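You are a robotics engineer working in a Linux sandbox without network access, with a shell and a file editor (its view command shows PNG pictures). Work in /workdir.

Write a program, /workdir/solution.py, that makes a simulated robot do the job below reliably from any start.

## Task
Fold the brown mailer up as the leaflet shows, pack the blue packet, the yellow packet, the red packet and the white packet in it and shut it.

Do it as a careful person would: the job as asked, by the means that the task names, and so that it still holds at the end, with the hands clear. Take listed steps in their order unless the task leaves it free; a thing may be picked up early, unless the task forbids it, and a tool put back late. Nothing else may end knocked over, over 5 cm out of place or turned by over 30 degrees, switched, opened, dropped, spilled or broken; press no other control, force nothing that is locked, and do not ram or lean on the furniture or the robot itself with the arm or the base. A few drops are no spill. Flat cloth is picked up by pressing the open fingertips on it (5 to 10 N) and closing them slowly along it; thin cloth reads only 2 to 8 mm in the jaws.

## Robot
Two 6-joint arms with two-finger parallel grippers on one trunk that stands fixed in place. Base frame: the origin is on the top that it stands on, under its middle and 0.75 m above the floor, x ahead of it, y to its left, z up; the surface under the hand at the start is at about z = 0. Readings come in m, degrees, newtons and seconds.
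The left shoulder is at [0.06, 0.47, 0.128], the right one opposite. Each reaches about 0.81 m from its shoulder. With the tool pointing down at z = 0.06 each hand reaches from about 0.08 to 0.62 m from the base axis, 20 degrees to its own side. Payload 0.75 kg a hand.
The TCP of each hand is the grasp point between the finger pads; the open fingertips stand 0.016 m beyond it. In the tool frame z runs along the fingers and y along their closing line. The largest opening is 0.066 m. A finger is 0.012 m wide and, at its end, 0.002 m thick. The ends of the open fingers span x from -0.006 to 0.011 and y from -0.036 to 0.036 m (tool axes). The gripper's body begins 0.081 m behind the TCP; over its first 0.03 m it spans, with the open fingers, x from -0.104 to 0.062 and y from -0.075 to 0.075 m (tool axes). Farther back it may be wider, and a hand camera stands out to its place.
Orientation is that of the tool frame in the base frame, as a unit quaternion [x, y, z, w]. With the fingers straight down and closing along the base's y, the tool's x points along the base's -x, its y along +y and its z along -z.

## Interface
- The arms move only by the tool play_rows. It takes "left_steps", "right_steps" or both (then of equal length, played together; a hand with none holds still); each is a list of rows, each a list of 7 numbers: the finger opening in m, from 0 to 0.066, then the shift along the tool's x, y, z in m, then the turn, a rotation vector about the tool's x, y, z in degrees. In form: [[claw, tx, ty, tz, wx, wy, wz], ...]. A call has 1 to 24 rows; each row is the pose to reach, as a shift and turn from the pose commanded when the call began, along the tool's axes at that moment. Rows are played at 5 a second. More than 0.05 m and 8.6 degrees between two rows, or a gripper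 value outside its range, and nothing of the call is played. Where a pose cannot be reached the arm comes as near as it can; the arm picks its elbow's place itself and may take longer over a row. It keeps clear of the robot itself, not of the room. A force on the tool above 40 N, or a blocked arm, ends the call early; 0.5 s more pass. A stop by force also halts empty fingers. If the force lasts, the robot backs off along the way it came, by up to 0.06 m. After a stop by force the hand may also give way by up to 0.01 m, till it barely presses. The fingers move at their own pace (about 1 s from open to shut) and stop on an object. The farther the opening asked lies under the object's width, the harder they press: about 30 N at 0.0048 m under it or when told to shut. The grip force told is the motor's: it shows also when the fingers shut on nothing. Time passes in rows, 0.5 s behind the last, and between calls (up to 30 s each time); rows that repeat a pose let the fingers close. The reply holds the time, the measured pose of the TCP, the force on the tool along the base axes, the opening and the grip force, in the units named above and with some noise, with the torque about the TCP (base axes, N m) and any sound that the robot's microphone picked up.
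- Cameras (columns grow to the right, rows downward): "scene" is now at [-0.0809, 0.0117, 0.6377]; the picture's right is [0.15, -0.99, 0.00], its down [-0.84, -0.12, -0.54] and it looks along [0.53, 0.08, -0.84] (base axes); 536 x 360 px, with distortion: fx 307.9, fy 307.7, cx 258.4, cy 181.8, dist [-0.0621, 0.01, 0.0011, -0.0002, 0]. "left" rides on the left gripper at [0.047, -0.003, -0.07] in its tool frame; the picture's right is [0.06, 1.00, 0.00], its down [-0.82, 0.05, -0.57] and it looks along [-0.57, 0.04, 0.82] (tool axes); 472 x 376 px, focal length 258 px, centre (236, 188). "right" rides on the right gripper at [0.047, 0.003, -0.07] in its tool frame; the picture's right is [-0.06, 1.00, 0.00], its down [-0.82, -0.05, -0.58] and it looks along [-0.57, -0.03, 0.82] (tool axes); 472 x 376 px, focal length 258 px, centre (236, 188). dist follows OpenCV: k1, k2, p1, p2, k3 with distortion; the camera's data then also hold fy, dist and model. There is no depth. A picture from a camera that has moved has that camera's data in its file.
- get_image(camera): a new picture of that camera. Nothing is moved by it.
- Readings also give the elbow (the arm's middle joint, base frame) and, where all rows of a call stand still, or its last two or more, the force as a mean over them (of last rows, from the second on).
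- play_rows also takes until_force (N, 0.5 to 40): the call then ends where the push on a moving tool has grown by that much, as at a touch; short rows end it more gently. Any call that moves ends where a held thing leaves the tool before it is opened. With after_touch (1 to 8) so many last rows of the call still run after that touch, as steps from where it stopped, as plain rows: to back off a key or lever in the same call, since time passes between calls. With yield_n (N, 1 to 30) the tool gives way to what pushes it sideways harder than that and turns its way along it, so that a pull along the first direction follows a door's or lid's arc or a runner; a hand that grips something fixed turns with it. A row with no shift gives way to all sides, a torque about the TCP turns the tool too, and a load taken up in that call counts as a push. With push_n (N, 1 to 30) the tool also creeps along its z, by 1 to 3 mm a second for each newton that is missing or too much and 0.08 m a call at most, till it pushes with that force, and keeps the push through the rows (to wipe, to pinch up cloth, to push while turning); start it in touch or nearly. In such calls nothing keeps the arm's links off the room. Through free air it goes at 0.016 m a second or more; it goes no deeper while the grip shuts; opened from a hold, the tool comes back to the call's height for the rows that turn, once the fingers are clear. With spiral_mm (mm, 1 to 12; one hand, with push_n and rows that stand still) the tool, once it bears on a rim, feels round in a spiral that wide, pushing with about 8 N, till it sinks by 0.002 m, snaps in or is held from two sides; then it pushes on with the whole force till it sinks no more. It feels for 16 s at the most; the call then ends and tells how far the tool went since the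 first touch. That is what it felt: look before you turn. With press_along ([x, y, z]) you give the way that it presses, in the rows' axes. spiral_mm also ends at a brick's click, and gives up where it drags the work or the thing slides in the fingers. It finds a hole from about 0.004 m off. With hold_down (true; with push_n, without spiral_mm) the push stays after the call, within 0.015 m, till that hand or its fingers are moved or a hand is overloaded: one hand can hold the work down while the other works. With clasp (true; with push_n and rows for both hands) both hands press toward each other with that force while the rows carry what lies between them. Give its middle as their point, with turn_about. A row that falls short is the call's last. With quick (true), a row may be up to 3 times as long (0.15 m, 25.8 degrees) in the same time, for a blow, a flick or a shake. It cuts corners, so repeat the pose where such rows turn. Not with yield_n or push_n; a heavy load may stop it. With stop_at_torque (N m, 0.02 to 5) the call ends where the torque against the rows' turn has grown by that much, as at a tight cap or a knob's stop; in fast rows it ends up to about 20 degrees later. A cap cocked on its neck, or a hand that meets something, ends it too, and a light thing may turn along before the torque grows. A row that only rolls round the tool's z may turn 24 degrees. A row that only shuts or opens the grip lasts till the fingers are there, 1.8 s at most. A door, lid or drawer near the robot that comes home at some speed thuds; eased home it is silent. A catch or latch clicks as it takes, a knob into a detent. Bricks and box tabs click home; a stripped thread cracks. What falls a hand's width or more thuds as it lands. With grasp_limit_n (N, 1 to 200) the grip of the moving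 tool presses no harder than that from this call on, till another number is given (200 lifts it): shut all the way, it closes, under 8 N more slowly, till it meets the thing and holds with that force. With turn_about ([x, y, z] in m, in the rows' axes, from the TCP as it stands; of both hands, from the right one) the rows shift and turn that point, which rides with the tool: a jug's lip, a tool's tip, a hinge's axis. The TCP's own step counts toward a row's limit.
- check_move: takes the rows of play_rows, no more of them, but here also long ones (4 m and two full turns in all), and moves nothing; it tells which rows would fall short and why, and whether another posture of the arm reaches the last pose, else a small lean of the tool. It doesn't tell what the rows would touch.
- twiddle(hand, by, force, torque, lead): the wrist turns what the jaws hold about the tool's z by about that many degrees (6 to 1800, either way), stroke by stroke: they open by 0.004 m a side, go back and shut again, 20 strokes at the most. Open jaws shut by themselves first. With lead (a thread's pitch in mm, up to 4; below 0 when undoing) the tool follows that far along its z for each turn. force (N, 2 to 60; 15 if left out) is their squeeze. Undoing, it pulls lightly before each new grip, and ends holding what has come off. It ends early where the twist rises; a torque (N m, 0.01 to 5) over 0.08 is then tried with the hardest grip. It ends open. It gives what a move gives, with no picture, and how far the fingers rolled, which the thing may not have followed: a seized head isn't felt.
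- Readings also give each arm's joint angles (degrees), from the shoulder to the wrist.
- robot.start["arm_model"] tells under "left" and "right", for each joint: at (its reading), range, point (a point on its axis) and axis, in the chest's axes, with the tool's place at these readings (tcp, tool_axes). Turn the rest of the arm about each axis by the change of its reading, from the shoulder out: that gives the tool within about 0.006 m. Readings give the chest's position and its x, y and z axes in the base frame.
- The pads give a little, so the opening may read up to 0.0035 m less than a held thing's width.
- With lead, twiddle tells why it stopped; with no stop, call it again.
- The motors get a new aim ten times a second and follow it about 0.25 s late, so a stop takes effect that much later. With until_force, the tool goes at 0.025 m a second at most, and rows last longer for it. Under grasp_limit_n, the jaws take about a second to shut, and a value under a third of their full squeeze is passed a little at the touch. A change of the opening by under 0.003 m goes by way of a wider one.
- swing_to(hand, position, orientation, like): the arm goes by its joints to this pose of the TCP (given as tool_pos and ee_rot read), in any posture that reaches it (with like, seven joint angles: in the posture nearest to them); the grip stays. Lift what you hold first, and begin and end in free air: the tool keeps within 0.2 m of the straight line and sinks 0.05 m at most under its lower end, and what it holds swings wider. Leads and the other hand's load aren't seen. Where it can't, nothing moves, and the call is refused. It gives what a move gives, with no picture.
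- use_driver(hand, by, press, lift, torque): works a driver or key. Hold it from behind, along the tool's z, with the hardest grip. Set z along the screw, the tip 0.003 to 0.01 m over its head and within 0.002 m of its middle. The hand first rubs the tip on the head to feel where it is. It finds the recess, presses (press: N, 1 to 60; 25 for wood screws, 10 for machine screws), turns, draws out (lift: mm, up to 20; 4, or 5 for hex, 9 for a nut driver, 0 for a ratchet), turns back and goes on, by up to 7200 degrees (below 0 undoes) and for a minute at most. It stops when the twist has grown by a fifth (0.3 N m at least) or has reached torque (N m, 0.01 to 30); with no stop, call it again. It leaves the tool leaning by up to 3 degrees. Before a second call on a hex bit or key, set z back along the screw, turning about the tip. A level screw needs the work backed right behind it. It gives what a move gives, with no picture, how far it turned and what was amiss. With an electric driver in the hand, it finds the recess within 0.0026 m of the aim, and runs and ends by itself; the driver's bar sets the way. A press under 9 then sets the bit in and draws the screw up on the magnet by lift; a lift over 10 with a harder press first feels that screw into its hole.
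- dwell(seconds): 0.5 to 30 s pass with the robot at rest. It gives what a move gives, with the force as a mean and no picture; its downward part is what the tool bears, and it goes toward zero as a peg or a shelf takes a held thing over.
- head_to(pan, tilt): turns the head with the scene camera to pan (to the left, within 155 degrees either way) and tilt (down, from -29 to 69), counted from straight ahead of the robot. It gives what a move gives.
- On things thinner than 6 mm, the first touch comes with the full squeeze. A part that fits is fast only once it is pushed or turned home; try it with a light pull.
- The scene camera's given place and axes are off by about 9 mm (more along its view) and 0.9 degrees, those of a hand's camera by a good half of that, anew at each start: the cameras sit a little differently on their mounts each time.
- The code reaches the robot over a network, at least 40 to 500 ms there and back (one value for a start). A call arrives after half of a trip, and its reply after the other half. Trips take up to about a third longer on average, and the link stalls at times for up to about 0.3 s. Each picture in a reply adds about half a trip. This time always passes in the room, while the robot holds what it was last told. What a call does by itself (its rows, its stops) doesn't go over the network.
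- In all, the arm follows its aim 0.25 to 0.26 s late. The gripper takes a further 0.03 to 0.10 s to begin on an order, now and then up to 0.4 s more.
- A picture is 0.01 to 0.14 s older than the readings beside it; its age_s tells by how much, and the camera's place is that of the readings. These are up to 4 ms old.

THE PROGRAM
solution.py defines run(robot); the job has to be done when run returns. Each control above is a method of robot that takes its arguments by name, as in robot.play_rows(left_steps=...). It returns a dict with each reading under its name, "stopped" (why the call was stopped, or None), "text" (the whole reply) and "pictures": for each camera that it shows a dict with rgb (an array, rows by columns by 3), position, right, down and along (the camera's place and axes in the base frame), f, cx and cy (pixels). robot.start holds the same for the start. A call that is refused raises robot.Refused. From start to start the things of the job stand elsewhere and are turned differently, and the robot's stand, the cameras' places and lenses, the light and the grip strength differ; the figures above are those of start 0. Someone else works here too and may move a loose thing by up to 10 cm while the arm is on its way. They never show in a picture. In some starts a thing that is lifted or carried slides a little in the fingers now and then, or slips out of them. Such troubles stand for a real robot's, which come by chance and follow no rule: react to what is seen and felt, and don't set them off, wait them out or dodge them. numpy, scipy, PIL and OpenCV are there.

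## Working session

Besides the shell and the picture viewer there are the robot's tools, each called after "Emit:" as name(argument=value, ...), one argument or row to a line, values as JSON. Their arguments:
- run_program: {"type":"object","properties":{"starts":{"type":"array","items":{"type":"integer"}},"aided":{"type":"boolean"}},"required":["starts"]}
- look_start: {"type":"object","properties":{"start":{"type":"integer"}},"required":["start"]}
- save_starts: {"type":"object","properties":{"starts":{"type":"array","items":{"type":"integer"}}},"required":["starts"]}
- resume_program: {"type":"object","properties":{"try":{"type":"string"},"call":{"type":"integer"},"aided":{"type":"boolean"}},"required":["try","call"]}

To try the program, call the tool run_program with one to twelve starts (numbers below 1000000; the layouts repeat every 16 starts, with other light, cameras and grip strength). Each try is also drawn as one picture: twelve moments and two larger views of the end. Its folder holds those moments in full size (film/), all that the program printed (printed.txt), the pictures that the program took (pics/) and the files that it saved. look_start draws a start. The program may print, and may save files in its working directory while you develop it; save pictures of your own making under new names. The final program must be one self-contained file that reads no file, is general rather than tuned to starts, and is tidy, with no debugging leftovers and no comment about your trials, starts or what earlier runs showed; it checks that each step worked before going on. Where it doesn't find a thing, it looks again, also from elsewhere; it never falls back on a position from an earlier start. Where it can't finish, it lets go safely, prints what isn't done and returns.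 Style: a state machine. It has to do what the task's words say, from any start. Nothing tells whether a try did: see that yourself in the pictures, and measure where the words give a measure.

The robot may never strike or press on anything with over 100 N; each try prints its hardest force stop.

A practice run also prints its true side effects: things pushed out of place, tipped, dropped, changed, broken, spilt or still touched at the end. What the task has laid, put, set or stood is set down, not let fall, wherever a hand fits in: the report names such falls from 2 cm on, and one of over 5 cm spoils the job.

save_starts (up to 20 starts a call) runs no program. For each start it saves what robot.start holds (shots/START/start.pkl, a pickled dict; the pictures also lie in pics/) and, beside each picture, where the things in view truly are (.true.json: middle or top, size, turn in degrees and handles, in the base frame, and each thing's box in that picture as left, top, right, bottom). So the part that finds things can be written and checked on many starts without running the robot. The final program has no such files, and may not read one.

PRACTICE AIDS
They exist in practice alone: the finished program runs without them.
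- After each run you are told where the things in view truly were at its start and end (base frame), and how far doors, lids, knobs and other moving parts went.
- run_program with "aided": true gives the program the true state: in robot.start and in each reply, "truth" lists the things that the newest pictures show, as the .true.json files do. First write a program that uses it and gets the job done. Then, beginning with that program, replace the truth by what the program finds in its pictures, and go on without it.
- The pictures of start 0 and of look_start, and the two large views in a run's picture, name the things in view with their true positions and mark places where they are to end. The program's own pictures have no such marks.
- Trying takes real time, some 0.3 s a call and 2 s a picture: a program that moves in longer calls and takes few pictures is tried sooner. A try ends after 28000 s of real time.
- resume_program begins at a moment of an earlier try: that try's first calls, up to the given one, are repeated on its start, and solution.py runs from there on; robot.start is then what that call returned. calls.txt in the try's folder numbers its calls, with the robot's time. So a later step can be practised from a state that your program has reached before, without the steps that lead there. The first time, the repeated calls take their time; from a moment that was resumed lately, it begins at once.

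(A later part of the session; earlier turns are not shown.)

```bash
cd /workdir && cat src/bb_view.py src/bc_track.py
```

```text
# ---------------------------------------------------------------- pictures

def sample(image, pixels):
    p = np.float32(pixels).reshape(len(pixels), -1, 2)
    if not len(p):
        return np.zeros(pixels.shape[:-1] + image.shape[2:])
    values = cv2.remap(np.float32(image), p[..., 0], p[..., 1], cv2.INTER_LINEAR)
    return values.reshape(pixels.shape[:-1] + image.shape[2:])


class View:
    """A picture, the frame of its camera, and which of its pixels show card and which the mat."""

    def __init__(self, picture, camera, arm=None):
        self.picture, self.camera, self.arm = picture, camera, arm
        self.q = arm.q.copy() if arm else None
        self.rgb = np.float32(picture['rgb'])
        r, g, b = cv2.GaussianBlur(self.rgb, (0, 0), 1.0).transpose(2, 0, 1)
        self.card = np.float32((r > g) & (g > 1.1 * b) & (r > 50) & (r < 1.6 * g) & (b > 0.35 * r) & (r > 1.3 * b))
        self.mat = np.float32((g > 1.3 * r + 3) & (g > 0.85 * b))
        self.pale = np.float32((b > 95) & (r < 1.25 * b))

    def project(self, points, camera=None):
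        p = self.picture
        local = at(inv(self.camera if camera is None else camera), points)
        x, y = (np.clip(local[..., k] / np.maximum(local[..., 2], 1), -3, 3) for k in (0, 1))
        if 'dist' in p:
            k1, k2, p1, p2, k3 = p['dist']
            r = x * x + y * y
            x, y = x * k + 2 * p1 * x * y + p2 * (r + 2 * x * x), y * k + p1 * (r + 2 * y * y) + 2 * p2 * x * y
        return np.stack([x * p['f'] + p['cx'] - .5, y * p.get('fy', p['f']) + p['cy'] - .5], -1)

    def inside(self, pixels, margin=2):
        return np.all((pixels >= margin) & (pixels <= np.array(self.rgb.shape[1::-1]) - 1 - margin), axis=-1)

    def normals(self, points, tangents, outward):
        """Pixels of points on edges, and the edges' outward normals in the picture."""
        pixels = self.project(points)
        n = unit((self.project(points + .1 * tangents) - pixels)[:, ::-1] * [1, -1])
        return pixels, n * np.sign(np.sum((self.project(points + .1 * outward) - pixels) * n, 1))[:, None]


# Points of a model, the pixels at which their edges were found, and those edges' normals.
Match = namedtuple('Match', 'points pixels normals')


def misfit(view, match, camera):
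    return np.sum((view.project(match.points, camera) - match.pixels) * match.normals, 1)


def along_edges(corners, spacing=5.0, inset=2.5):
    """Points along a chain of corners, and the chain's direction at each."""
    points, tangents = [], []
    corners = np.array(corners, float)
    for a, b in zip(corners, corners[1:]):
        length = np.linalg.norm(b - a)
        if length > 3 * inset:
            for t in np.linspace(inset, length - inset, max(2, int(length / spacing))):
                points.append(a + unit(b - a) * t)
                tangents.append(unit(b - a))
    return np.array(points), np.array(tangents)


# ---------------------------------------------------------------- the flat blank
# Its frame: origin under the middle of the floor, x to the right wall, y to the lid.

RIGHT_OUTLINE = (
    [(0, -118.3), (7.8, -121.5), (11, -129.3), (104, -129.3)],
    [(106, -127.7), (143, -125.7), (167.5, -113.5), (167.5, -73)],
    [(173, -64.2), (239, -61.3), (239, -48), (242, -46), (242, -24.5), (239, -22.5), (239, 22.5),
     (242, 24.5), (242, 46), (239, 48), (239, 61.3), (173, 64.2)],
    [(167.5, 73), (167.5, 114), (143, 126.3), (110, 128.5)],
    [(104, 135.7), (114, 140), (124, 147), (132, 156), (140, 167), (152, 188), (152, 235), (98.5, 252)],
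    [(93, 261), (93, 298), (87.7, 310.7), (75, 316), (0, 316)])


def blank_edges():
    chains = [[(x, y, 0) for x, y in c] for c in RIGHT_OUTLINE] + [[(-x, y, 0) for x, y in c[::-1]] for c in RIGHT_OUTLINE]
    points, tangents = (np.vstack(part) for part in zip(*map(along_edges, chains)))
    return points, tangents, np.cross(tangents, Z)


EDGE_POINTS, EDGE_TANGENTS, EDGE_OUTWARD = blank_edges()


def outline_score(view, places, band, camera=None, shifts=np.zeros((1, 2))):
    """For each place or pixel shift: how much of the outline has card within it and mat without."""
    card = cv2.GaussianBlur(view.card - view.mat, (0, 0), 2)
    inner, outer = (sample(card, view.project(np.array([at(P, (EDGE_POINTS + side * band * EDGE_OUTWARD)[::2]) for P in places]), camera)
                           + shifts[:, None]) for side in (-1, 1))
    return np.mean(np.maximum(inner, 0) * np.maximum(-outer, 0) + np.minimum(inner, 0) - np.maximum(outer, 0), 1)


def find_blank(view):
    """Rough frame of the flat blank in a scene picture, or None."""
    cell, half = 8.0, 44
    xs, ys = np.arange(-400, 860, cell), np.arange(-600, 1000, cell)
    ground = np.stack(np.meshgrid(xs, ys, [CARD], indexing='ij'), -1)[:, :, 0]
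    plan = sample(view.card - view.mat, view.project(ground))
    right = np.vstack(RIGHT_OUTLINE)
    polygon = np.vstack([right, right[::-1] * [-1, 1]])
    best = (0, None)
    for yaw in range(0, 360, 3):
        shape = np.zeros((2 * half + 1,) * 2, np.float32)
        cv2.fillPoly(shape, [np.int32((polygon @ rot(Z, yaw)[:2, :2].T / cell + half)[:, ::-1] * 16)], 1, shift=4)
        scores = cv2.matchTemplate(plan, 2 * shape - cv2.dilate(shape, np.ones((7, 7))), cv2.TM_CCORR) / shape.sum()
        i, j = np.unravel_index(scores.argmax(), scores.shape)
        if scores[i, j] > best[0]:
            best = scores[i, j], flat(xs[i + half], ys[j + half], yaw)
    return best[1] if best[0] > 0.6 else None


def match_outline(view, place, search=0):
    """Finds the flat blank's outline in a picture, up to search pixels from where it is expected."""
    local = View(view.picture, inv(place) @ view.camera)
    if search:
        shifts = np.array(list(itertools.product(np.arange(-search, search + 1, 4.0), repeat=2)))
        rolled = [local.camera @ rot(Z, roll) for roll in (-6, -3, 0, 3, 6)]
        scores = np.array([outline_score(local, [np.eye(4)], 7, camera, shifts) for camera in rolled])
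        k, j = np.unravel_index(scores.argmax(), scores.shape)
        seen = EDGE_POINTS[local.inside(local.project(EDGE_POINTS, rolled[k]) + shifts[j])]
        wanted = local.project(seen, rolled[k]) + shifts[j]
        fit = least_squares(lambda a: np.r_[(local.project(seen, rolled[k] @ frame(a[:3], a[3:])) - wanted).ravel(), a[:3]], np.zeros(6))
        local.camera = rolled[k] @ frame(fit.x[:3], fit.x[3:])
    red = cv2.GaussianBlur(view.rgb[..., 0], (0, 0), 0.7)
    for reach in (20, 12, 6, 4, 3):
        facing = np.sum((local.camera[:3, 3] - EDGE_POINTS) * EDGE_OUTWARD, 1) > 0
        points = EDGE_POINTS + np.outer(np.where(facing, CARD / 2, CARD), Z)
        pixels, normals = local.normals(points, EDGE_TANGENTS, EDGE_OUTWARD)
        n = normals[:, None]
        line = pixels[:, None] + np.arange(-reach, reach + .1, .25)[:, None] * n
        drop = (sample(red, line - n) - sample(red, line + n)) * view.inside(line)
        drop *= (sample(view.card, line - 4 * n) > .5) * (sample(view.mat, line + 5 * n) > .5)
        found = drop.max(1) > 12
        if found.sum() < 40:
            return None
        match = Match(points[found], line[np.arange(len(line)), drop.argmax(1)][found], normals[found])
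        fit = least_squares(lambda a: np.r_[misfit(view, match, local.camera @ frame(a[:3], a[3:])), a * reach * .04],
                            np.zeros(6), loss='cauchy', f_scale=reach / 6)
        local.camera = local.camera @ frame(fit.x[:3], fit.x[3:])
    good = np.abs(misfit(view, match, local.camera)) < 1.5
    return Match(*(part[good] for part in match)) if good.mean() > 0.75 else None


# ---------------------------------------------------------------- calibration

FINGER_OUTLINE = [(13, 41.5, -20), (8.4, 34, 0), (8.4, 33, 0), (-1.8, 33, 0), (-8.5, 34.2, -30)]
ARM_SPREAD = np.r_[1.5, 1, 1, 3, 3, 3, 1.5, 1.5, 1.5, 4, 4, 8, .5, .5, .5]
HEAD_SPREAD = np.r_[5, 5, 15, .8, .8, .8]


def match_fingers(views, mount):
    """Finds the open fingers' ends, which stand still through all pictures of a hand camera."""
    view = View(views[0].picture, mount)
    light = np.mean([np.log(v.rgb.max(2) + np.ptp(v.rgb, axis=2) + 10) for v in views], 0)
    points, tangents = along_edges(FINGER_OUTLINE, 1.2, 1.5)
    points, tangents = (np.vstack([part, part * [1, -1, 1]]) for part in (points, tangents))
    middle = np.outer(np.sign(points[:, 1]), [0, 35, 0]) - 5 * Z
    pixels, normals = view.normals(points, tangents, unit(points - middle))
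    shifts = np.array(list(itertools.product(np.arange(-14, 14.1, .7), np.arange(-14, 14.1, .7), np.arange(-15, 15.1, 2.5))))
    soft = cv2.GaussianBlur(light, (0, 0), 1.5)
    tried = view.project(points - shifts[:, None] @ mount[:3, :3].T)
    rise = np.clip(sample(soft, tried + 3 * normals) - sample(soft, tried - 3 * normals), -.6, .6)
    n = normals[:, None]
    line = tried[rise.sum(1).argmax()][:, None] + np.arange(-5, 5.1, .25)[:, None] * n
    sharp = cv2.GaussianBlur(np.exp(light), (0, 0), 0.8)
    rise = sample(sharp, line + n) - sample(sharp, line - n)
    return Match(points, line[np.arange(len(line)), rise.argmax(1)], normals)


class Survey:
    """Fits the arms' joint offsets, the cameras' mounts and the blank's places to all pictures of it."""

    def __init__(self, rig):
        self.rig, self.places, self.sightings, self.fingers = rig, [], [], {}

    @property
    def place(self):
        return flat(*self.places[-1])

    def new_place(self, place):
        self.places.append(np.array([*place[:2, 3], heading(place[:3, 0])]))

    def add(self, view, search=0):
        match = match_outline(view, self.place, search)
        if match:
            self.sightings.append((view, len(self.places) - 1, match))
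        return match is not None

    def count(self, arm):
        return sum(view.arm is arm for view, _, _ in self.sightings)

    def solve(self):
        rig = self.rig

        def split(a):
            return dict(zip(HANDS, (a[:15], a[15:30]))), a[30:36], a[36:].reshape(-1, 3)

        def errors(a):
            arms, head, places = split(a)
            mounts = {h: rig.arms[h].mount @ frame(v[9:12], v[12:]) for h, v in arms.items()}
            parts = [misfit(view, match, mounts[h]) for h, (view, match) in self.fingers.items()]
            for view, k, match in self.sightings:
                if view.arm:
                    h = view.arm.hand
                    camera = frame(arms[h][6:9]) @ forward(h, view.q + arms[h][:6]) @ mounts[h]
                else:
                    camera = camera_frame(view.picture) @ frame(head[:3], head[3:])
                parts.append(misfit(view, match, inv(flat(*places[k])) @ camera))
            e = np.concatenate(parts)
            return np.r_[e / (1 + e * e / 4) ** .25 / 3, arms['left'] / ARM_SPREAD, arms['right'] / ARM_SPREAD, head / HEAD_SPREAD]

        start = np.concatenate([np.r_[arm.offsets, arm.shift, arm.mount_error] for arm in rig.arms.values()] + [rig.head_error] + self.places)
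        fit = least_squares(errors, start, method='lm', max_nfev=15 * len(start))
        arms, rig.head_error, places = split(fit.x)
        self.places = list(places)
        for h, values in arms.items():
            rig.arms[h].calibrate(values)
        return 3 * np.median(np.abs(fit.fun))


# ---------------------------------------------------------------- the mailer while it is folded

CREASES = list(PANELS)[1:]
CLOSED_EDGES = {'floor': (0, 1, 2, 3), 'back': (1, 3), 'lid': (0, 1, 2, 3), 'outer': (1, 3), 'top': (0, 1, 2, 3)}


def kind(name):
    return name if isinstance(name, str) else name[0]


def panel_edges():
    """Points round all panels: the panel's number, place, direction, outward normal, and whether the card is cut there."""
    rows = []
    for number, (name, panel) in enumerate(PANELS.items()):
        corners = np.array([(x, y, CARD / 2) for x, y in panel.outline])
        sense = np.sign(cv2.contourArea(np.float32(panel.outline), oriented=True))
        for k, ends in enumerate(zip(corners, np.roll(corners, -1, 0))):
            cut = k not in CLOSED_EDGES.get(kind(name), (4,) if name == 'front' else (len(corners) - 1,))
            rows += [(number, p, t, sense * np.cross(t, Z), cut and abs(p[0]) != 104) for p, t in zip(*along_edges(ends))]
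    return [np.array(column) for column in zip(*rows)]


def panel_bounds():
    """Each panel as the space between lines in 16 directions."""
    directions = np.array([(cos(a), sin(a)) for a in np.arange(0, 360, 22.5)])
    return directions, np.array([(panel.outline @ directions.T).max(0) for panel in PANELS.values()])


RIM_PANEL, RIM_POINTS, RIM_TANGENTS, RIM_OUTWARD, RIM_CUT = panel_edges()
BOUND_DIRECTIONS, BOUNDS = panel_bounds()


def state_frames(state):
    return np.array(list(panel_frames(flat(*state[:3]), dict(zip(CREASES, state[3:]))).values()))


def placed(frames, points):
    return np.einsum('nij,nj->ni', frames[:, :3, :3], points) + frames[:, :3, 3]


def crossings(frames, eye, points):
    """Where the sight lines to the points meet each panel: 1 is at the point, infinity nowhere."""
    back = inv(frames)
    start = (back[:, :3, :3] @ eye + back[:, :3, 3])[:, None]
    rays = (points - eye) @ back[:, :3, :3].transpose(0, 2, 1)
    t = (CARD / 2 - start[..., 2]) / (rays[..., 2] + 1e-9)
    hits = start[..., :2] + t[..., None] * rays[..., :2]
    return np.where(np.all(hits @ BOUND_DIRECTIONS.T <= BOUNDS[:, None], -1), t, np.inf)


class Sight:
    """Compares a scene picture with states of the mailer: x, y, yaw and the angles of its creases.

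    The evidence is its outline against the background and, where card lies before card, the flutes in cut edges."""

    def __init__(self, view, hidden):
        self.view = view
        self.shown = np.array([name not in hidden for name in PANELS])[RIM_PANEL]
        self.tone = cv2.GaussianBlur(view.card - np.maximum(view.mat, view.pale), (0, 0), 1)
        self.warmth = cv2.GaussianBlur(view.rgb[..., 0] - view.rgb[..., 2], (0, 0), 0.7)
        light = np.log(view.rgb[..., :2].sum(2) + 30)
        detail = np.abs(cv2.GaussianBlur(light, (0, 0), 0.6) - cv2.GaussianBlur(light, (0, 0), 1.4))
        within = cv2.erode(cv2.morphologyEx(view.card, cv2.MORPH_CLOSE, np.ones((5, 5))), np.ones((5, 5)))
        detail = cv2.GaussianBlur(detail, (0, 0), 1.0)
        self.detail = detail / np.median(detail[within > 0]) * within
        self.flutes = np.clip((self.detail - 4) / 3, -1, 1) * within

    def edges(self, state):
        """Model points, their pixels and normals, and which of them are outline and which inner cut edges."""
        view, frames = self.view, state_frames(state)
        own, eye = frames[RIM_PANEL], view.camera[:3, 3]
        points = placed(own, RIM_POINTS)
        aside = unit(np.cross(placed(own, RIM_POINTS + RIM_TANGENTS) - points, points - eye))
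        outward = placed(own, RIM_POINTS + RIM_OUTWARD) - points
        aside *= np.where(np.sum(aside * outward, 1) < 0, -1, 1)[:, None]
        local = RIM_POINTS + np.outer(np.sign(np.sum(aside * own[:, :3, 2], 1)), Z * CARD / 2)
        others = np.arange(len(frames))[:, None] != RIM_PANEL
        outline = self.shown.copy()
        for gap in (6, 3, 0.3):
            covered = np.isfinite(crossings(frames, eye, (placed(own, local) + gap * aside)[outline]))
            outline[outline] = ~(covered & others[:, outline]).any(0)
        inner = self.shown & RIM_CUT & ~outline & (np.sum(outward * unit(eye - points), 1) > 0.3)
        inner[inner] = (crossings(frames, eye, points[inner]) > 0.995).all(0)
        local[inner] = RIM_POINTS[inner]
        points = placed(own, local)
        pixels = view.project(points)
        return local, pixels, unit(view.project(points + aside) - pixels), outline, inner

    def score(self, state, shifts=np.zeros((1, 2))):
        _, pixels, normals, outline, inner = self.edges(state)
        within, without = (sample(self.tone, (pixels + side * 2.2 * normals)[outline] + shifts[:, None]) for side in (-1, 1))
        fits = np.maximum(within, 0) * np.maximum(-without, 0) + np.minimum(within, 0) - np.maximum(without, 0)
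        return fits.sum(1) + (sample(self.flutes, pixels + shifts[:, None]) * inner).sum(1)

    def search_place(self, state, reach):
        shifts = np.array(list(itertools.product(np.arange(-reach, reach + 1, 2.0), repeat=2)))
        turned = [np.r_[state[:2], state[2] + turn, state[3:]] for turn in np.arange(-reach, reach + 1, 4) / 2]
        scores = np.array([self.score(s, shifts) for s in turned])
        k, j = np.unravel_index(scores.argmax(), scores.shape)
        middle = np.r_[state[:2], 50]
        scale = self.view.project(middle + np.array([X, Y])) - self.view.project(middle)
        return np.r_[state[:2] + shifts[j] @ np.linalg.inv(scale), turned[k][2:]]

    def search_angle(self, state, name, angles):
        """Takes another angle for the crease only if that fits clearly better."""
        k = 3 + CREASES.index(name)
        tried = [np.r_[state[:k], a, state[k + 1:]] for a in np.r_[state[k], angles]]
        return max(tried, key=lambda s: self.score(s)[0] - min(abs(s[k] - state[k]) / 5, 4))

    def refine(self, state, spread):
        prior = state
        for reach in (6, 3, 2):
            local, pixels, normals, outline, inner = self.edges(state)
            n = normals[:, None]
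            line = pixels[:, None] + np.arange(-reach, reach + .1, .25)[:, None] * n
            drop = sample(self.warmth, line - n) - sample(self.warmth, line + n)
            drop *= (sample(self.tone, line - 2.5 * n) > .3) * (sample(self.tone, line + 3 * n) < -.5) * outline[:, None]
            detail = sample(self.detail, line)
            strength = drop / 3 + detail * (inner & (detail.min(1) > 0))[:, None]
            found = strength.max(1) > 4
            targets = line[np.arange(len(line)), strength.argmax(1)][found]
            weights = np.where(outline, 1, 0.4)[found]

            def errors(s):
                e = np.sum((self.view.project(placed(state_frames(s)[RIM_PANEL[found]], local[found])) - targets) * normals[found], 1)
                return np.r_[weights * e / np.sqrt(1 + (e / reach * 3) ** 2), (s - prior) / spread]

            state = least_squares(errors, state, method='lm', max_nfev=4 * len(state), ftol=1e-3).x
        return state


LOCKED = {'front ear': 89.6, 'back ear': 89.6, 'outer': 89.6, 'top': 85, 'inner': 95}


class Mailer:
    """Where the mailer is and how far it is folded, kept up to date from scene pictures."""

    def __init__(self, rig, place):
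        self.rig, self.box = rig, place
        self.angles, self.fixed = dict.fromkeys(CREASES, 0.0), set()

    def lock(self, side):
        angles = {'front': 86, **{(part, side): angle for part, angle in LOCKED.items()}}
        self.angles.update(angles)
        self.fixed.update(angles)

    def look(self, expected=(), view=None):
        """Measures the mailer anew. Creases with an expected angle have been worked on and may be anywhere."""
        self.angles.update(expected)
        sight = Sight(view or self.rig.look('scene'), [name for name in self.fixed if kind(name) in ('front ear', 'back ear', 'inner')])
        before = np.r_[self.box[:2, 3], heading(self.box[:3, 0]), list(self.angles.values())]
        best = (-np.inf, before)
        for reach, names, enough in ((8, list(expected), 130), (40, [name for name in CREASES if name not in self.fixed], 60)):
            state = before
            for _ in range(2):
                state = sight.search_place(state, reach)
                for name in names:
                    state = sight.search_angle(state, name, np.arange(-20, 112, 3 if name in ('back', 'lid') else 6))
                state = sight.search_angle(state, 'back', state[3 + CREASES.index('back')] + np.arange(-16, 17, 2))
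            spread = [0.1 if name in self.fixed else 4 if abs(a) > 8 or name in expected else 0.4 for name, a in zip(CREASES, state[3:])]
            state = sight.refine(state, np.r_[30, 30, 10, spread])
            best = max(best, (sight.score(state)[0], state), key=lambda entry: entry[0])
            if best[0] > enough:
                self.box, self.angles = flat(*best[1][:3]), dict(zip(CREASES, best[1][3:]))
                self.quality = best[0]
                return self.box
        raise Trouble('the mailer cannot be made out')
```

```bash
cd /workdir && cat src/c_moves.py src/d_fold.py src/e_pack.py src/f_lid.py src/y_dev.py
```

```text
# ---------------------------------------------------------------- plain moves

SPREAD_PLACE = flat(125, 195, -70)   # where the flat blank fits between the arms' feet and the leaflet
FRONT_PLACE = flat(250, 120, -81)    # where the right wrist can follow the front wall
BOX_PLACE = flat(240, 70, -90)       # where both hands reach it
REST = {'left': grip((290, 430, 200), lean(-20, 0)), 'right': grip((260, -250, 200), lean(45, 0))}
SURVEY_POSES = {
    'left': [((240, 330, 170), -60, 0, 0), ((290, 280, 130), -130, 14, -30), ((330, 230, 150), 180, 12, -25),
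             ((250, 150, 110), -60, 22, -45), ((230, 230, 140), 40, 14, 0), ((200, 300, 100), -10, 18, 0)],
    'right': [((230, -20, 170), 75, 22, 0), ((260, 50, 120), 105, 20, -35), ((190, 20, 90), 70, 5, -35),
              ((250, -10, 110), 45, 18, 45), ((220, 110, 110), 75, 35, 15)]}


def raised(pose, height):
    return frame(Z * height) @ pose


def above(pose, level):
    return raised(pose, max(level - pose[2, 3], 0))


def survey_arms(rig, survey, hands=HANDS):
    """Calibrates the arms by pictures of the flat blank from several sides."""
    for hand in hands:
        arm, views = rig.arms[hand], []
        for point, *turn in SURVEY_POSES[hand]:
            rig.move(arm, grip(point, lean(*turn)), speed=220, twist=8)
            views.append(rig.look(hand))
            if survey.add(views[-1], 60 if survey.count(arm) < 2 else 0) and survey.count(arm) < 4:
                survey.solve()
        rig.move(arm, REST[hand], speed=220, twist=8)
    return survey.solve()


def feel_down(rig, arm, pose):
    """Lowers the fingertips until they bear on something; returns how far above the pose that is."""
    rig.move(arm, raised(pose, 1), speed=40)
    for depth in range(1, 11, 2):
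        before = arm.tip[2]
        if arm.force[2] < 14:
            rig.move(arm, raised(pose, -depth))
        if before - arm.tip[2] < 1:
            return arm.tip[2] - pose[2, 3]
    raise Trouble('the fingertips found nothing to bear on')


def travel(rig, arm, pose, gap=None, level=0):
    """Goes up to the level and then straight to the pose."""
    if arm.goal[2, 3] < level - 1:
        rig.move(arm, above(arm.goal, level), speed=200)
    rig.move(arm, *[Step(p, gap) for p in arm.way_to(pose)], speed=220, twist=8)


def hover(rig, arm, pose, gap, level):
    """Goes up to the level, across, and down to just above the pose."""
    travel(rig, arm, above(pose, level), gap, level)
    rig.move(arm, raised(pose, 10), speed=200)


def press(rig, arm, pose, level=60, force=24):
    """Sets the shut fingertips down at the pose and leaves them pressing there."""
    hover(rig, arm, pose, SHUT, level)
    feel_down(rig, arm, pose)
    for _ in range(5):
        if arm.force[2] > force - 3:
            return
        rig.move(arm, Step(None, None, arm.push - Z * min(force - arm.force[2], 12) * 0.8))


def withdraw(rig, arm, distance, gap=None):
    """Backs out along the fingers."""
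    rig.move(arm, Step(None, gap), Step(None), arm.goal @ frame(-Z * distance))


def tool(side, point, azimuth, tilt, housing, across=0):
    """A pose at the mailer's right side or its mirror image: the fingers lean to the azimuth, and the gripper's
    large housing stands out toward the heading given for it."""
    mirror = 0 if side > 0 else 180
    return grip(np.multiply(point, (side, 1, 1)), lean(mirror + side * azimuth, tilt, side * (azimuth - housing)), side * across)


# ---------------------------------------------------------------- folding
# side is 1 for the mailer's right and -1 for its left; end is 1 for its back and -1 for its front.

SLOT, WALL_CREASE, EAR_CREASE, EAR = 101.4, 66.5, 104.7, 62.8


def crease_moment(angle, length):
    """N mm that a fresh crease puts up against being folded that far."""
    return 0.0167 * length * (min(angle, 15.5 + 0.447 * angle) + 9.7)


class FloorGrip:
    """A hand that pinches the floor between the two slots on one side of it."""

    def __init__(self, rig, arm, box, side):
        self.rig, self.arm, self.box = rig, arm, box
        self.hold = frame((side * SLOT - 4, 0, CARD)) @ lean(0, 30) @ frame(-X * 8.4)
        hover(rig, arm, box @ self.hold, OPEN, 70)
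        self.hold = raised(self.hold, feel_down(rig, arm, box @ self.hold))
        rig.move(arm, Step(box @ flat(18, 0, 0) @ self.hold, None, 5 * box[:3, 0] - 8 * Z), speed=30)
        rig.move(arm, Step(None, None, -8 * Z), *[Step(None, 38, -8 * Z)] * 4)
        self.hold = frame((side * SLOT + 4, 0, 0)) @ lean(0, 30) @ frame(-X * 8.4)
        self.hold[2, 3] = arm.tip[2]
        self.box = box @ flat(10, 0, 0)
        show(rig, 'pinch', arm)

    def slide(self, goal):
        self.rig.move(self.arm, *[raised(blend(self.box, goal, t) @ self.hold, 2) for t in np.linspace(0, 1, 6)], speed=80, twist=3)
        self.box = goal
        show(self.rig, 'slid', self.arm)

    def lift(self, height):
        return Step(raised(self.box @ self.hold, height))

    def bear(self, force=14):
        return Step(self.box @ self.hold, None, -Z * force)

    def release(self):
        self.rig.move(self.arm, self.lift(0), Step(None, 54), Step(None), Step(None), self.lift(40))


def wall_frame(end, angle):
    return frame((0, end * WALL_CREASE, CARD / 2), Z * (90 - 90 * end)) @ rot(X, angle)


def ear_grip(box, end, angle, reach=12, load=1.0, down=0):
    """Holding the right ear of a wall that stands at the angle, from the right and above."""
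    skew, bend = (np.interp(angle, (0, 45, 90, 145, 180), values) for values in ((0, 27, 33 - 5 * end, 25, 5), (55 - 5 * end, 38 - 7 * end, 0, -37, -50)))
    back, lever = np.array([end * cos(bend) * cos(skew), sin(skew), sin(bend) * cos(skew)]), 38
    across = unit(np.cross(back, Y))
    turn = np.eye(4)
    turn[:3, :3] = np.column_stack([np.cross(back, across), across, -back])
    wall = box @ wall_frame(end, angle)
    return Step(wall @ grip((end * EAR_CREASE, lever, 0) + reach * unit(back * (1, 0, 1)), turn), None,
                wall[:3, 2] * load * crease_moment(angle, 208) / lever - down * (wall[:3, 1] if angle > 90 else Z))


class Grip:
    """A hand that holds the mailer: hold is its pose there, edge how far the card reaches out on its side."""

    def __init__(self, rig, side, box, hold, edge, gap, level):
        self.rig, self.arm, self.side, self.box, self.hold, self.edge = rig, hand_at(rig, side), side, box, hold, edge
        travel(rig, self.arm, box @ hold @ frame(-Z * 70), gap, level)
        rig.move(self.arm, box @ hold, Step(None, 0), Step(None), Step(None))
        show(rig, 'grip', self.arm)

    def lift(self, height):
        """Tips the mailer over the edge on this hand's side, so that the other side rises."""
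        edge = self.side * self.edge * X
        return Step(self.box @ frame(edge, Y * self.side * height / 6) @ frame(-edge) @ self.hold)

    def bear(self, force):
        return Step(self.box @ self.hold, None, -Z * force)

    def carry(self, goal):
        self.rig.move(self.arm, raised(self.box @ self.hold, 12), raised(goal @ self.hold, 12), goal @ self.hold, speed=90, twist=3)
        self.box = goal

    def release(self):
        clear = self.box @ self.hold @ frame(-Z * 65)
        self.rig.move(self.arm, Step(None, 40), Step(None), clear, frame(self.box[:3, :3] @ (60 * self.side, -max(clear[2, 3] - 130, 0) / 2, 0)) @ clear)


def hold_flap(rig, side, box, angle):
    return Grip(rig, side, box, wall_frame(1, angle) @ rot(X, -90) @ tool(side, (35, 0, 226), 180, 35, 180), 240, OPEN, 280)


def hold_side(rig, side, box):
    return Grip(rig, side, box, tool(side, (EAR_CREASE, -28, 34), 90, 15, -90), 110, 36, 110)


def take_ear(rig, lifter, end, height, gap):
    arm, box, wait = rig.right, lifter.box, Step(None)

    def scoop(reach, z):
        return box @ grip((EAR_CREASE + reach, end * (WALL_CREASE + 34), z), lean(180, 35 + 5 * end, 90 * end), -end * gap / 2)

    low = 3 + height / 7
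    hover(rig, arm, scoop(EAR + 10, low), gap, 60)
    rig.play({lifter.arm: [lifter.lift(height)], arm: [scoop(EAR + 10, low)]}, speed=30); show(rig, 'lifted', arm)
    rig.move(arm, scoop(EAR - 14, low))


def grasp_ear(rig, box, end):
    rig.move(rig.right, ear_grip(box, end, 0, 40).pose, Step(None, 14), ear_grip(box, end, 0).pose, Step(None, 0), Step(None), Step(None), speed=60)
    show(rig, 'grasp', rig.right)


def roll_wall(rig, box, end, start, stop, **more):
    angles = np.linspace(start, stop, int(abs(stop - start) / 12) + 2)
    rig.move(rig.right, *[ear_grip(box, end, a, **more) for a in angles], twist=5)
    show(rig, 'roll', rig.right)


def let_ear_go(rig, box, end):
    roll_wall(rig, box, end, 140, 76, load=0)
    withdraw(rig, rig.right, 75, 24)


def hand_at(rig, side):
    return rig.right if side > 0 else rig.left


def hold_floor(rig, box, side, u=55):
    press(rig, hand_at(rig, side), box @ tool(side, (u, -6, CARD), 180, 25, -90), 110)


# Ear angle; the fingertips' distance from the ear's crease and from the floor; azimuth, tilt and housing.
EAR_SWEEP = {1: np.array([(-34, 48, 26, 186, 56, 204), (10, 48, 16, 186, 56, 198), (60, 45, 16, 183, 54, 200),
                          (100, 43, 19, 160, 24, 239), (170, 43, 18, 102, 23, 241)]),
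             -1: np.array([(-38, 48, 28, 182, 47, 180), (10, 48, 17, 194, 47, 180), (60, 45, 17, 196, 47, 180),
                           (100, 44, 18, 199, 33, 180), (170, 44, 16, 200, 26, 180)])}


def fold_ear(rig, box, side, end, wall):
    def stylus(angle):
        radius, height, *turn = (np.interp(angle, EAR_SWEEP[end][:, 0], values) for values in EAR_SWEEP[end].T[1:])
        reach = (EAR_CREASE, height, 0) + at(rot(Y, -angle), (radius, 0, -6))
        return box @ tool(side, at(wall_frame(1, wall), reach) * (1, end, 1), *turn)

    arm = hand_at(rig, side)
    start = stylus(EAR_SWEEP[end][0, 0])
    travel(rig, arm, start @ frame(-Z * 90), SHUT, 100)
    rig.move(arm, start, *[stylus(a) for a in np.linspace(0, 174, 12)]); show(rig, 'ear', arm)
    rig.move(arm, *[stylus(a) for a in (150, 125, 100, 85)], raised(stylus(80), 80))


def flap_finger(box, side, u, z, tilt, gap):
    """The hand at a side wall, placed by the tip of its upper finger."""
    return Step(box @ tool(side, (u, -4, z), 180, tilt, -90, -gap / 2), gap)


def flap_scoop(box, side, u, z, tilt):
    return box @ tool(side, (u, -4, z), 180, tilt, 90, -OPEN / 2)


def get_under_side(rig, lifter, side):
    arm = hand_at(rig, side)
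    outside, under = (flap_scoop(lifter.box, side, u, 8, 38) for u in (252, 222))
    hover(rig, arm, outside, OPEN, 110)
    rig.play({lifter.arm: [lifter.lift(27)], arm: [outside]}, speed=30); show(rig, 'lifted', arm)
    rig.move(arm, under)


def raise_side(rig, box, side):
    def stylus(angle):
        return flap_scoop(box, side, *(at(rot(Y, -angle), (114, 0, -8)) + (108, 0, 1.5))[::2], 38 - angle / 7)

    arm = hand_at(rig, side)
    rig.move(arm, *[stylus(a) for a in np.linspace(12, 98, 8)]); show(rig, 'raised', arm)
    rig.move(arm, *[stylus(a) for a in (80, 60, 38)], flap_scoop(box, side, 225, 100, 25))


def press_ears(rig, box, side):
    def rods(end, wall, height=0, force=0):
        _, v, z = at(wall_frame(1, wall), (0, 53, 50))
        pose = box @ tool(side, (EAR_CREASE + 2, end * v, z + height), 180, 62, 180) @ frame((-11, 0, 16))
        return Step(pose, SHUT if end else min(2 * v - 6, OPEN), -Z * force)

    arm = hand_at(rig, side)
    hover(rig, arm, rods(-1, 65, 5).pose, SHUT, 100)
    for end in (-1, 1):
        rig.move(arm, rods(end, 65, 10), *[rods(end, a) for a in (65, 75, 85)], rods(end, 78, 15), speed=70); show(rig, 'ear1', arm)
    rig.move(arm, rods(0, 72, 12), Step(None), Step(None), *[rods(0, a, 0, 3) for a in (72, 78, 84, 88)], speed=40); show(rig, 'ear2', arm)
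    rig.move(arm, rods(0, 92, 0, 12)); show(rig, 'ear3', arm)


# The tip of the inner finger, the hand's tilt and its opening. It rises at the end to lift the tabs over the floor.
ROLL_OVER = [(215, 65, 22, SHUT), (200, 65, 22, SHUT), (165, 97, 22, 20), (110, 110, 22, 45), (80, 100, 25, 55), (62, 72, 25, 58),
             (66, 45, 10, 51), (76, 24, 0, 42), (84, 13, 0, 32), (89, 17, 0, 25), (94, 21, 0, 18), (100, 25, 0, 9), (103, 26, 0, 3)]


def roll_side(rig, box, side):
    arm = hand_at(rig, side)
    travel(rig, arm, flap_finger(box, side, 225, 110, 22, SHUT).pose, SHUT, 110)
    rig.move(arm, *[flap_finger(box, side, *p) for p in ROLL_OVER[:7]], speed=80, twist=4); show(rig, 'side', arm)
    rig.move(arm, *[flap_finger(box, side, *p) for p in ROLL_OVER[7:]], Step(None), speed=25, twist=4); show(rig, 'side', arm)
    rig.move(arm, *[flap_finger(box, side, *p) for p in ((103, 21, 0, 3), (99, 16, 0, 11), (90, 14, 0, 29))], Step(None), speed=25); show(rig, 'down', arm)
    withdraw(rig, arm, 75)


def seat_side(rig, box, side):
    """Presses the rolled wall's top, so that its tabs sink fully into the floor."""
    arm, pose = hand_at(rig, side), box @ tool(side, (103, -4, 65), 180, 0, -90)
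    hover(rig, arm, pose, 5, 85)
    rig.move(arm, Step(None), pose, Step(pose, None, -10 * Z), Step(pose, None, -10 * Z), speed=40); show(rig, 'seat', arm)
    rig.move(arm, raised(pose, 30))


# ---------------------------------------------------------------- packets

PACKET = np.array([65, 42, 16.])


def packet_grip(arm, place):
    """Astride a packet's width, turned the way that suits the wrist and leaning out where it is far."""
    outward = place[:3, 3] - SHOULDER[arm.hand]
    along = heading(outward) + wrap(heading(place[:3, 0]) - heading(outward), 180)
    tilt = np.clip((np.hypot(*outward[:2]) - 500) / 4, 0, 30)
    return grip(place[:3, 3] + 4 * Z, lean(along, tilt))


def pick(rig, arm, place):
    pose = packet_grip(arm, place)
    hover(rig, arm, raised(pose, 20), OPEN, 110)
    rig.move(arm, pose, Step(None, 34), Step(None), Step(None), raised(pose, 40))


def put(rig, arm, place):
    pose = packet_grip(arm, place)
    hover(rig, arm, pose, None, 110)
    rig.move(arm, pose, Step(None, 54), Step(None), raised(pose, 80))


# ---------------------------------------------------------------- the lid

WALL, LID, WING_CREASE = 62.9, 129.6, 96.8


def lid_frame(wall, lid):
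    """At the lid's hinge: y runs along the lid and z out of its inner face."""
    return wall_frame(1, wall) @ frame(Y * WALL, X * lid)


def fold_wing(rig, box, side, hinge):
    """Sweeps the wing round with one finger and pinches it against the lid, so that it stays square."""
    def fingers(u, ahead, gap, push=0 * Z):
        lid = box @ hinge
        return Step(lid @ rot(X, -90) @ tool(side, (u, gap / 2 - ahead, 64), 180, 70, 180), gap, lid[:3, :3] @ (push * (side, 1, 1)))

    def sweep(angle, load=1):
        u, _, ahead = at(rot(Y, -angle), (np.interp(angle, (50, 140), (47, 40)), 0, -3))
        ahead += load * np.interp(angle, (0, 15, 70, 120), (8, 15, 12, 2))
        push = load * np.interp(angle, (60, 120, 160), (2.2, 3, 0)) * rot(Y, -angle)[:3, 2]
        return fingers(WING_CREASE + u, ahead, ahead + np.interp(angle, (60, 110, 180), (9, 3, -1)), push)

    arm = hand_at(rig, side)
    travel(rig, arm, fingers(185, -18, 14).pose, 14, 120)
    rig.move(arm, fingers(143, -18, 14), *[sweep(a) for a in np.linspace(0, 45, 4)], speed=80); show(rig, 'wing', arm)
    rig.move(arm, *[sweep(a) for a in np.linspace(60, 120, 5)], speed=80); show(rig, 'wing', arm)
    rig.move(arm, *[sweep(a) for a in np.linspace(130, 180, 6)], Step(None), speed=60); show(rig, 'wing', arm)
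    rig.move(arm, *[sweep(a, 0) for a in np.linspace(165, 85, 6)], fingers(165, 40, 48))


def crease_flap(rig, box, hinge):
    """Takes the upright tuck flap in the left hand and bends it forward."""
    def hold(angle):
        return box @ hinge @ rot(X, -angle / 30) @ frame(Y * LID, X * (angle - 90)) @ tool(-1, (30, 0, 14), 180, 35, 180)

    arm = rig.left
    travel(rig, arm, hold(0) @ frame(-Z * 85), 50, 280)
    rig.move(arm, hold(0), Step(None, 0), Step(None), Step(None)); show(rig, 'flap', arm)
    rig.move(arm, *[hold(a) for a in np.linspace(10, 120, 12)], twist=5); show(rig, 'flap', arm)
    rig.move(arm, *[hold(a) for a in (100, 80, 60)])
    withdraw(rig, arm, 80, 30)


def back_up(rig, box, wall):
    """Sets the right fingertips behind the back wall, so that the mailer cannot slide away."""
    pose = box @ tool(1, at(wall_frame(1, wall), (55, 42, -5)), 212, 54, 184)
    away = frame(8 * box[:3, 1]) @ pose
    travel(rig, rig.right, frame(100 * box[:3, 0] + 50 * Z) @ away, SHUT, 100)
    rig.move(rig.right, away)
    rig.move(rig.right, pose, speed=40); show(rig, 'backed', rig.right)


# The lid's and the flap's angle, and how far the hand that leads them leans forward.
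TUCK = [(2, 80, 16), (14, 90, 22), (26, 96, 27), (38, 101, 30), (50, 106, 34), (60, 108, 40), (72, 105, 48)]


def tuck_flap(rig, box, wall, lid, flap):
    """One finger bends the flap and leads it into the box; the other keeps the lid from staying behind."""
    def fingers(lid, flap, tilt, off=0, force=3):
        F = lid_frame(wall, lid) @ frame(Y * LID, X * flap)
        pose = frame(at(F, (-35, 35 + lid / 18, -2.5 - off)), X * tilt) @ tool(-1, (0, 22, 0), 180, 20, 180)
        return Step(box @ pose, 44, force * (box @ F)[:3, 2])

    arm = rig.left
    travel(rig, arm, fingers(lid, flap, 10, 45).pose, 44, 260)
    rig.move(arm, fingers(lid, flap, 10, 0, 0))
    for p in TUCK: rig.move(arm, fingers(*p), speed=60); show(rig, 'tuck', arm)
    press_lid(rig, box, wall, TUCK[-1][0])


def lid_finger(box, wall, lid, force=0):
    tilt = np.interp(lid, (72, 90), (32, 15))
    pose = frame(at(lid_frame(wall, lid), (-35, 117, -2.5)), X * tilt) @ tool(-1, (0, -OPEN / 2, 0), 180, 20, 180)
    return Step(box @ pose, OPEN, -Z * force)


def press_lid(rig, box, wall, lid):
    rig.move(rig.left, *[lid_finger(box, wall, a) for a in np.linspace(lid, 90, 4)], lid_finger(box, wall, 91, 3), Step(None), speed=50)
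    show(rig, 'pressed', rig.left)
    rig.move(rig.left, raised(rig.left.goal, 70))


import pickle, sys, os, traceback
np.set_printoptions(suppress=True, precision=1, linewidth=200)
class Logged:
    def __init__(s, robot):
        s._r = robot; s.start = s.last = robot.start; s.Refused = robot.Refused; s.log = [('start', {}, robot.start)]; s.said = s.extra = 0
        if 'left' not in s.start.get('pictures', {}) or 'left_tool_pos' not in s.start:
            s.extra = 4; s.start = dict(robot.dwell(seconds=0.5)); s.start['pictures'] = {c: robot.get_image(camera=c)['pictures'][c] for c in ('left', 'right', 'scene')}
    def __getattr__(s, n):
        def f(**kw):
            r = getattr(s._r, n)(**kw); s.log.append((n, kw, r)); s.last = r
            if r.get('stopped'): print('STOP', len(s.log) - 1, r['stopped'])
            for w in ('out of reach', 'click', 'thud'):
                if w in r['text'] and n != 'check_move' and s.said < 8: s.said += w == 'out of reach'; print('TEXT', len(s.log) - 1, [l[:200] for l in r['text'].split('\n') if w in l])
            return r
        return f
    def save(s): pickle.dump(s.log, open('log.pkl', 'wb'))
SHOWN = {}
def true_angles(r):
    o = {}; T = r.get('truth', []); M = [t for t in T if t['name'] == 'brown mailer']
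    for t in T:
        if M and t['name'].endswith(' ear'):
            ax = np.array(t['axis']); end = 1 if 'back' in t['name'] else -1; ax *= -end * (1 if 'right' in t['name'] else -1)
            o['bw' if end > 0 else 'fw'] = round(heading((end * ax @ rot(Z, M[0]['yaw'])[:3, 1], ax[2])))
    for t in T:
        if 'now' in t and 'mailer' in t['name']: o[''.join(w[0] for w in t['name'].split()[2:])] = t['now']
    return o
def angles(r):
    o = ['M%d,%d,%d/%d/%d' % (*[round(1000 * c) for c in t['centre']], t['yaw'], t['tilt']) for t in r.get('truth', []) if t['name'] == 'brown mailer']
    if o == SHOWN.get('M'): o = []
    elif o: SHOWN['M'] = list(o)
    for k, v in sorted(true_angles(r).items()):
        if abs(v - SHOWN.get(k, 0)) > 0.9: SHOWN[k] = v; o.append('%s=%.0f' % (k, v))
    return ' '.join(o)
def show(rig, tag, *arms):
    print(len(rig.robot.log) - 1, tag, *['%s e%.0f,%.0f,%.0f F%.0f,%.0f,%.0f w%.1f' % (a.hand[0], *a.tip - a.goal[:3, 3], *a.force, a.width) for a in arms], angles(rig.robot.last))
def known(rig):
    rig.left.calibrate(np.r_[0.35, 0.25, -0.35, -3, -1.2, -0.5, 0, -0.6, 0, np.zeros(6)])
    rig.right.calibrate(np.r_[-0.45, 0, 0.4, -2.4, 2.15, 1.5, 0.3, 0.6, 0.5, np.zeros(6)])
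    for a in rig.arms.values(): rig.swing(a, a.pose)
    return flat(143.2, 213.1, -96.1)
def run(robot):
    L = Logged(robot); sys.stdout = open('out.txt', 'w', buffering=1)
    try: main(L)
    except Exception as e: print('EXC', repr(e), [(f.name, f.lineno) for f in traceback.extract_tb(e.__traceback__)][1:])
    finally: L.save()
def start_no(): return int(os.getcwd().split('start')[-1].split('_')[0])
def variant(): return start_no() // 16
def ang(robot, name): return ([t['now'] for t in robot.last.get('truth', []) if t['name'] == 'brown mailer ' + name] + [None])[0]
def true_thing(robot, name):
    for n, kw, r in robot.log[::-1]:
        for t in r.get('truth', []):
            if t['name'] == name: return flat(1000 * t['centre'][0], 1000 * t['centre'][1], t['yaw'])
def xyz(T): return np.r_[T[:2, 3], heading(T[:3, 0])]
def save_state(rig, name, **more):
    d = {h: {k: v for k, v in a.__dict__.items()} for h, a in rig.arms.items()}
    more['call'] = len(rig.robot.log) - 1 + rig.robot.extra; pickle.dump((d, rig.head_error, more), open(name + '.st', 'wb')); print('STATE', name, 'call', more['call'])
def load_state(rig, path):
    d, rig.head_error, more = pickle.load(open('/workdir/runs/' + path + '.st', 'rb'))
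    for h, a in rig.arms.items(): a.__dict__.update(d[h])
    rig.robot.extra += more.get('call', 47)
    return more
def peek(rig, tag):
    rig.look('scene'); show(rig, tag); return true_box(rig.robot)
def true_box(robot):
    if len(robot.log) < 2: robot.get_image(camera="scene")
    return true_thing(robot, 'brown mailer')
def park0(rig):
    for a, b in ((flat(277, -32, -87), flat(380, -280, -87)), (flat(112, -126, -33), flat(190, -310, 0))):
        pick(rig, rig.right, a); put(rig, rig.right, b)
    rig.move(rig.right, REST['right'])
def leave(rig, box, side):
    a = hand_at(rig, side); withdraw(rig, a, 130); rig.move(a, box @ tool(side, (200, 0, 140), 180, 10, -100))
def last_angle(rig, k, d=70):
    for n, kw, r in rig.robot.log[::-1]:
        if k in true_angles(r): return true_angles(r)[k]
    return d
```

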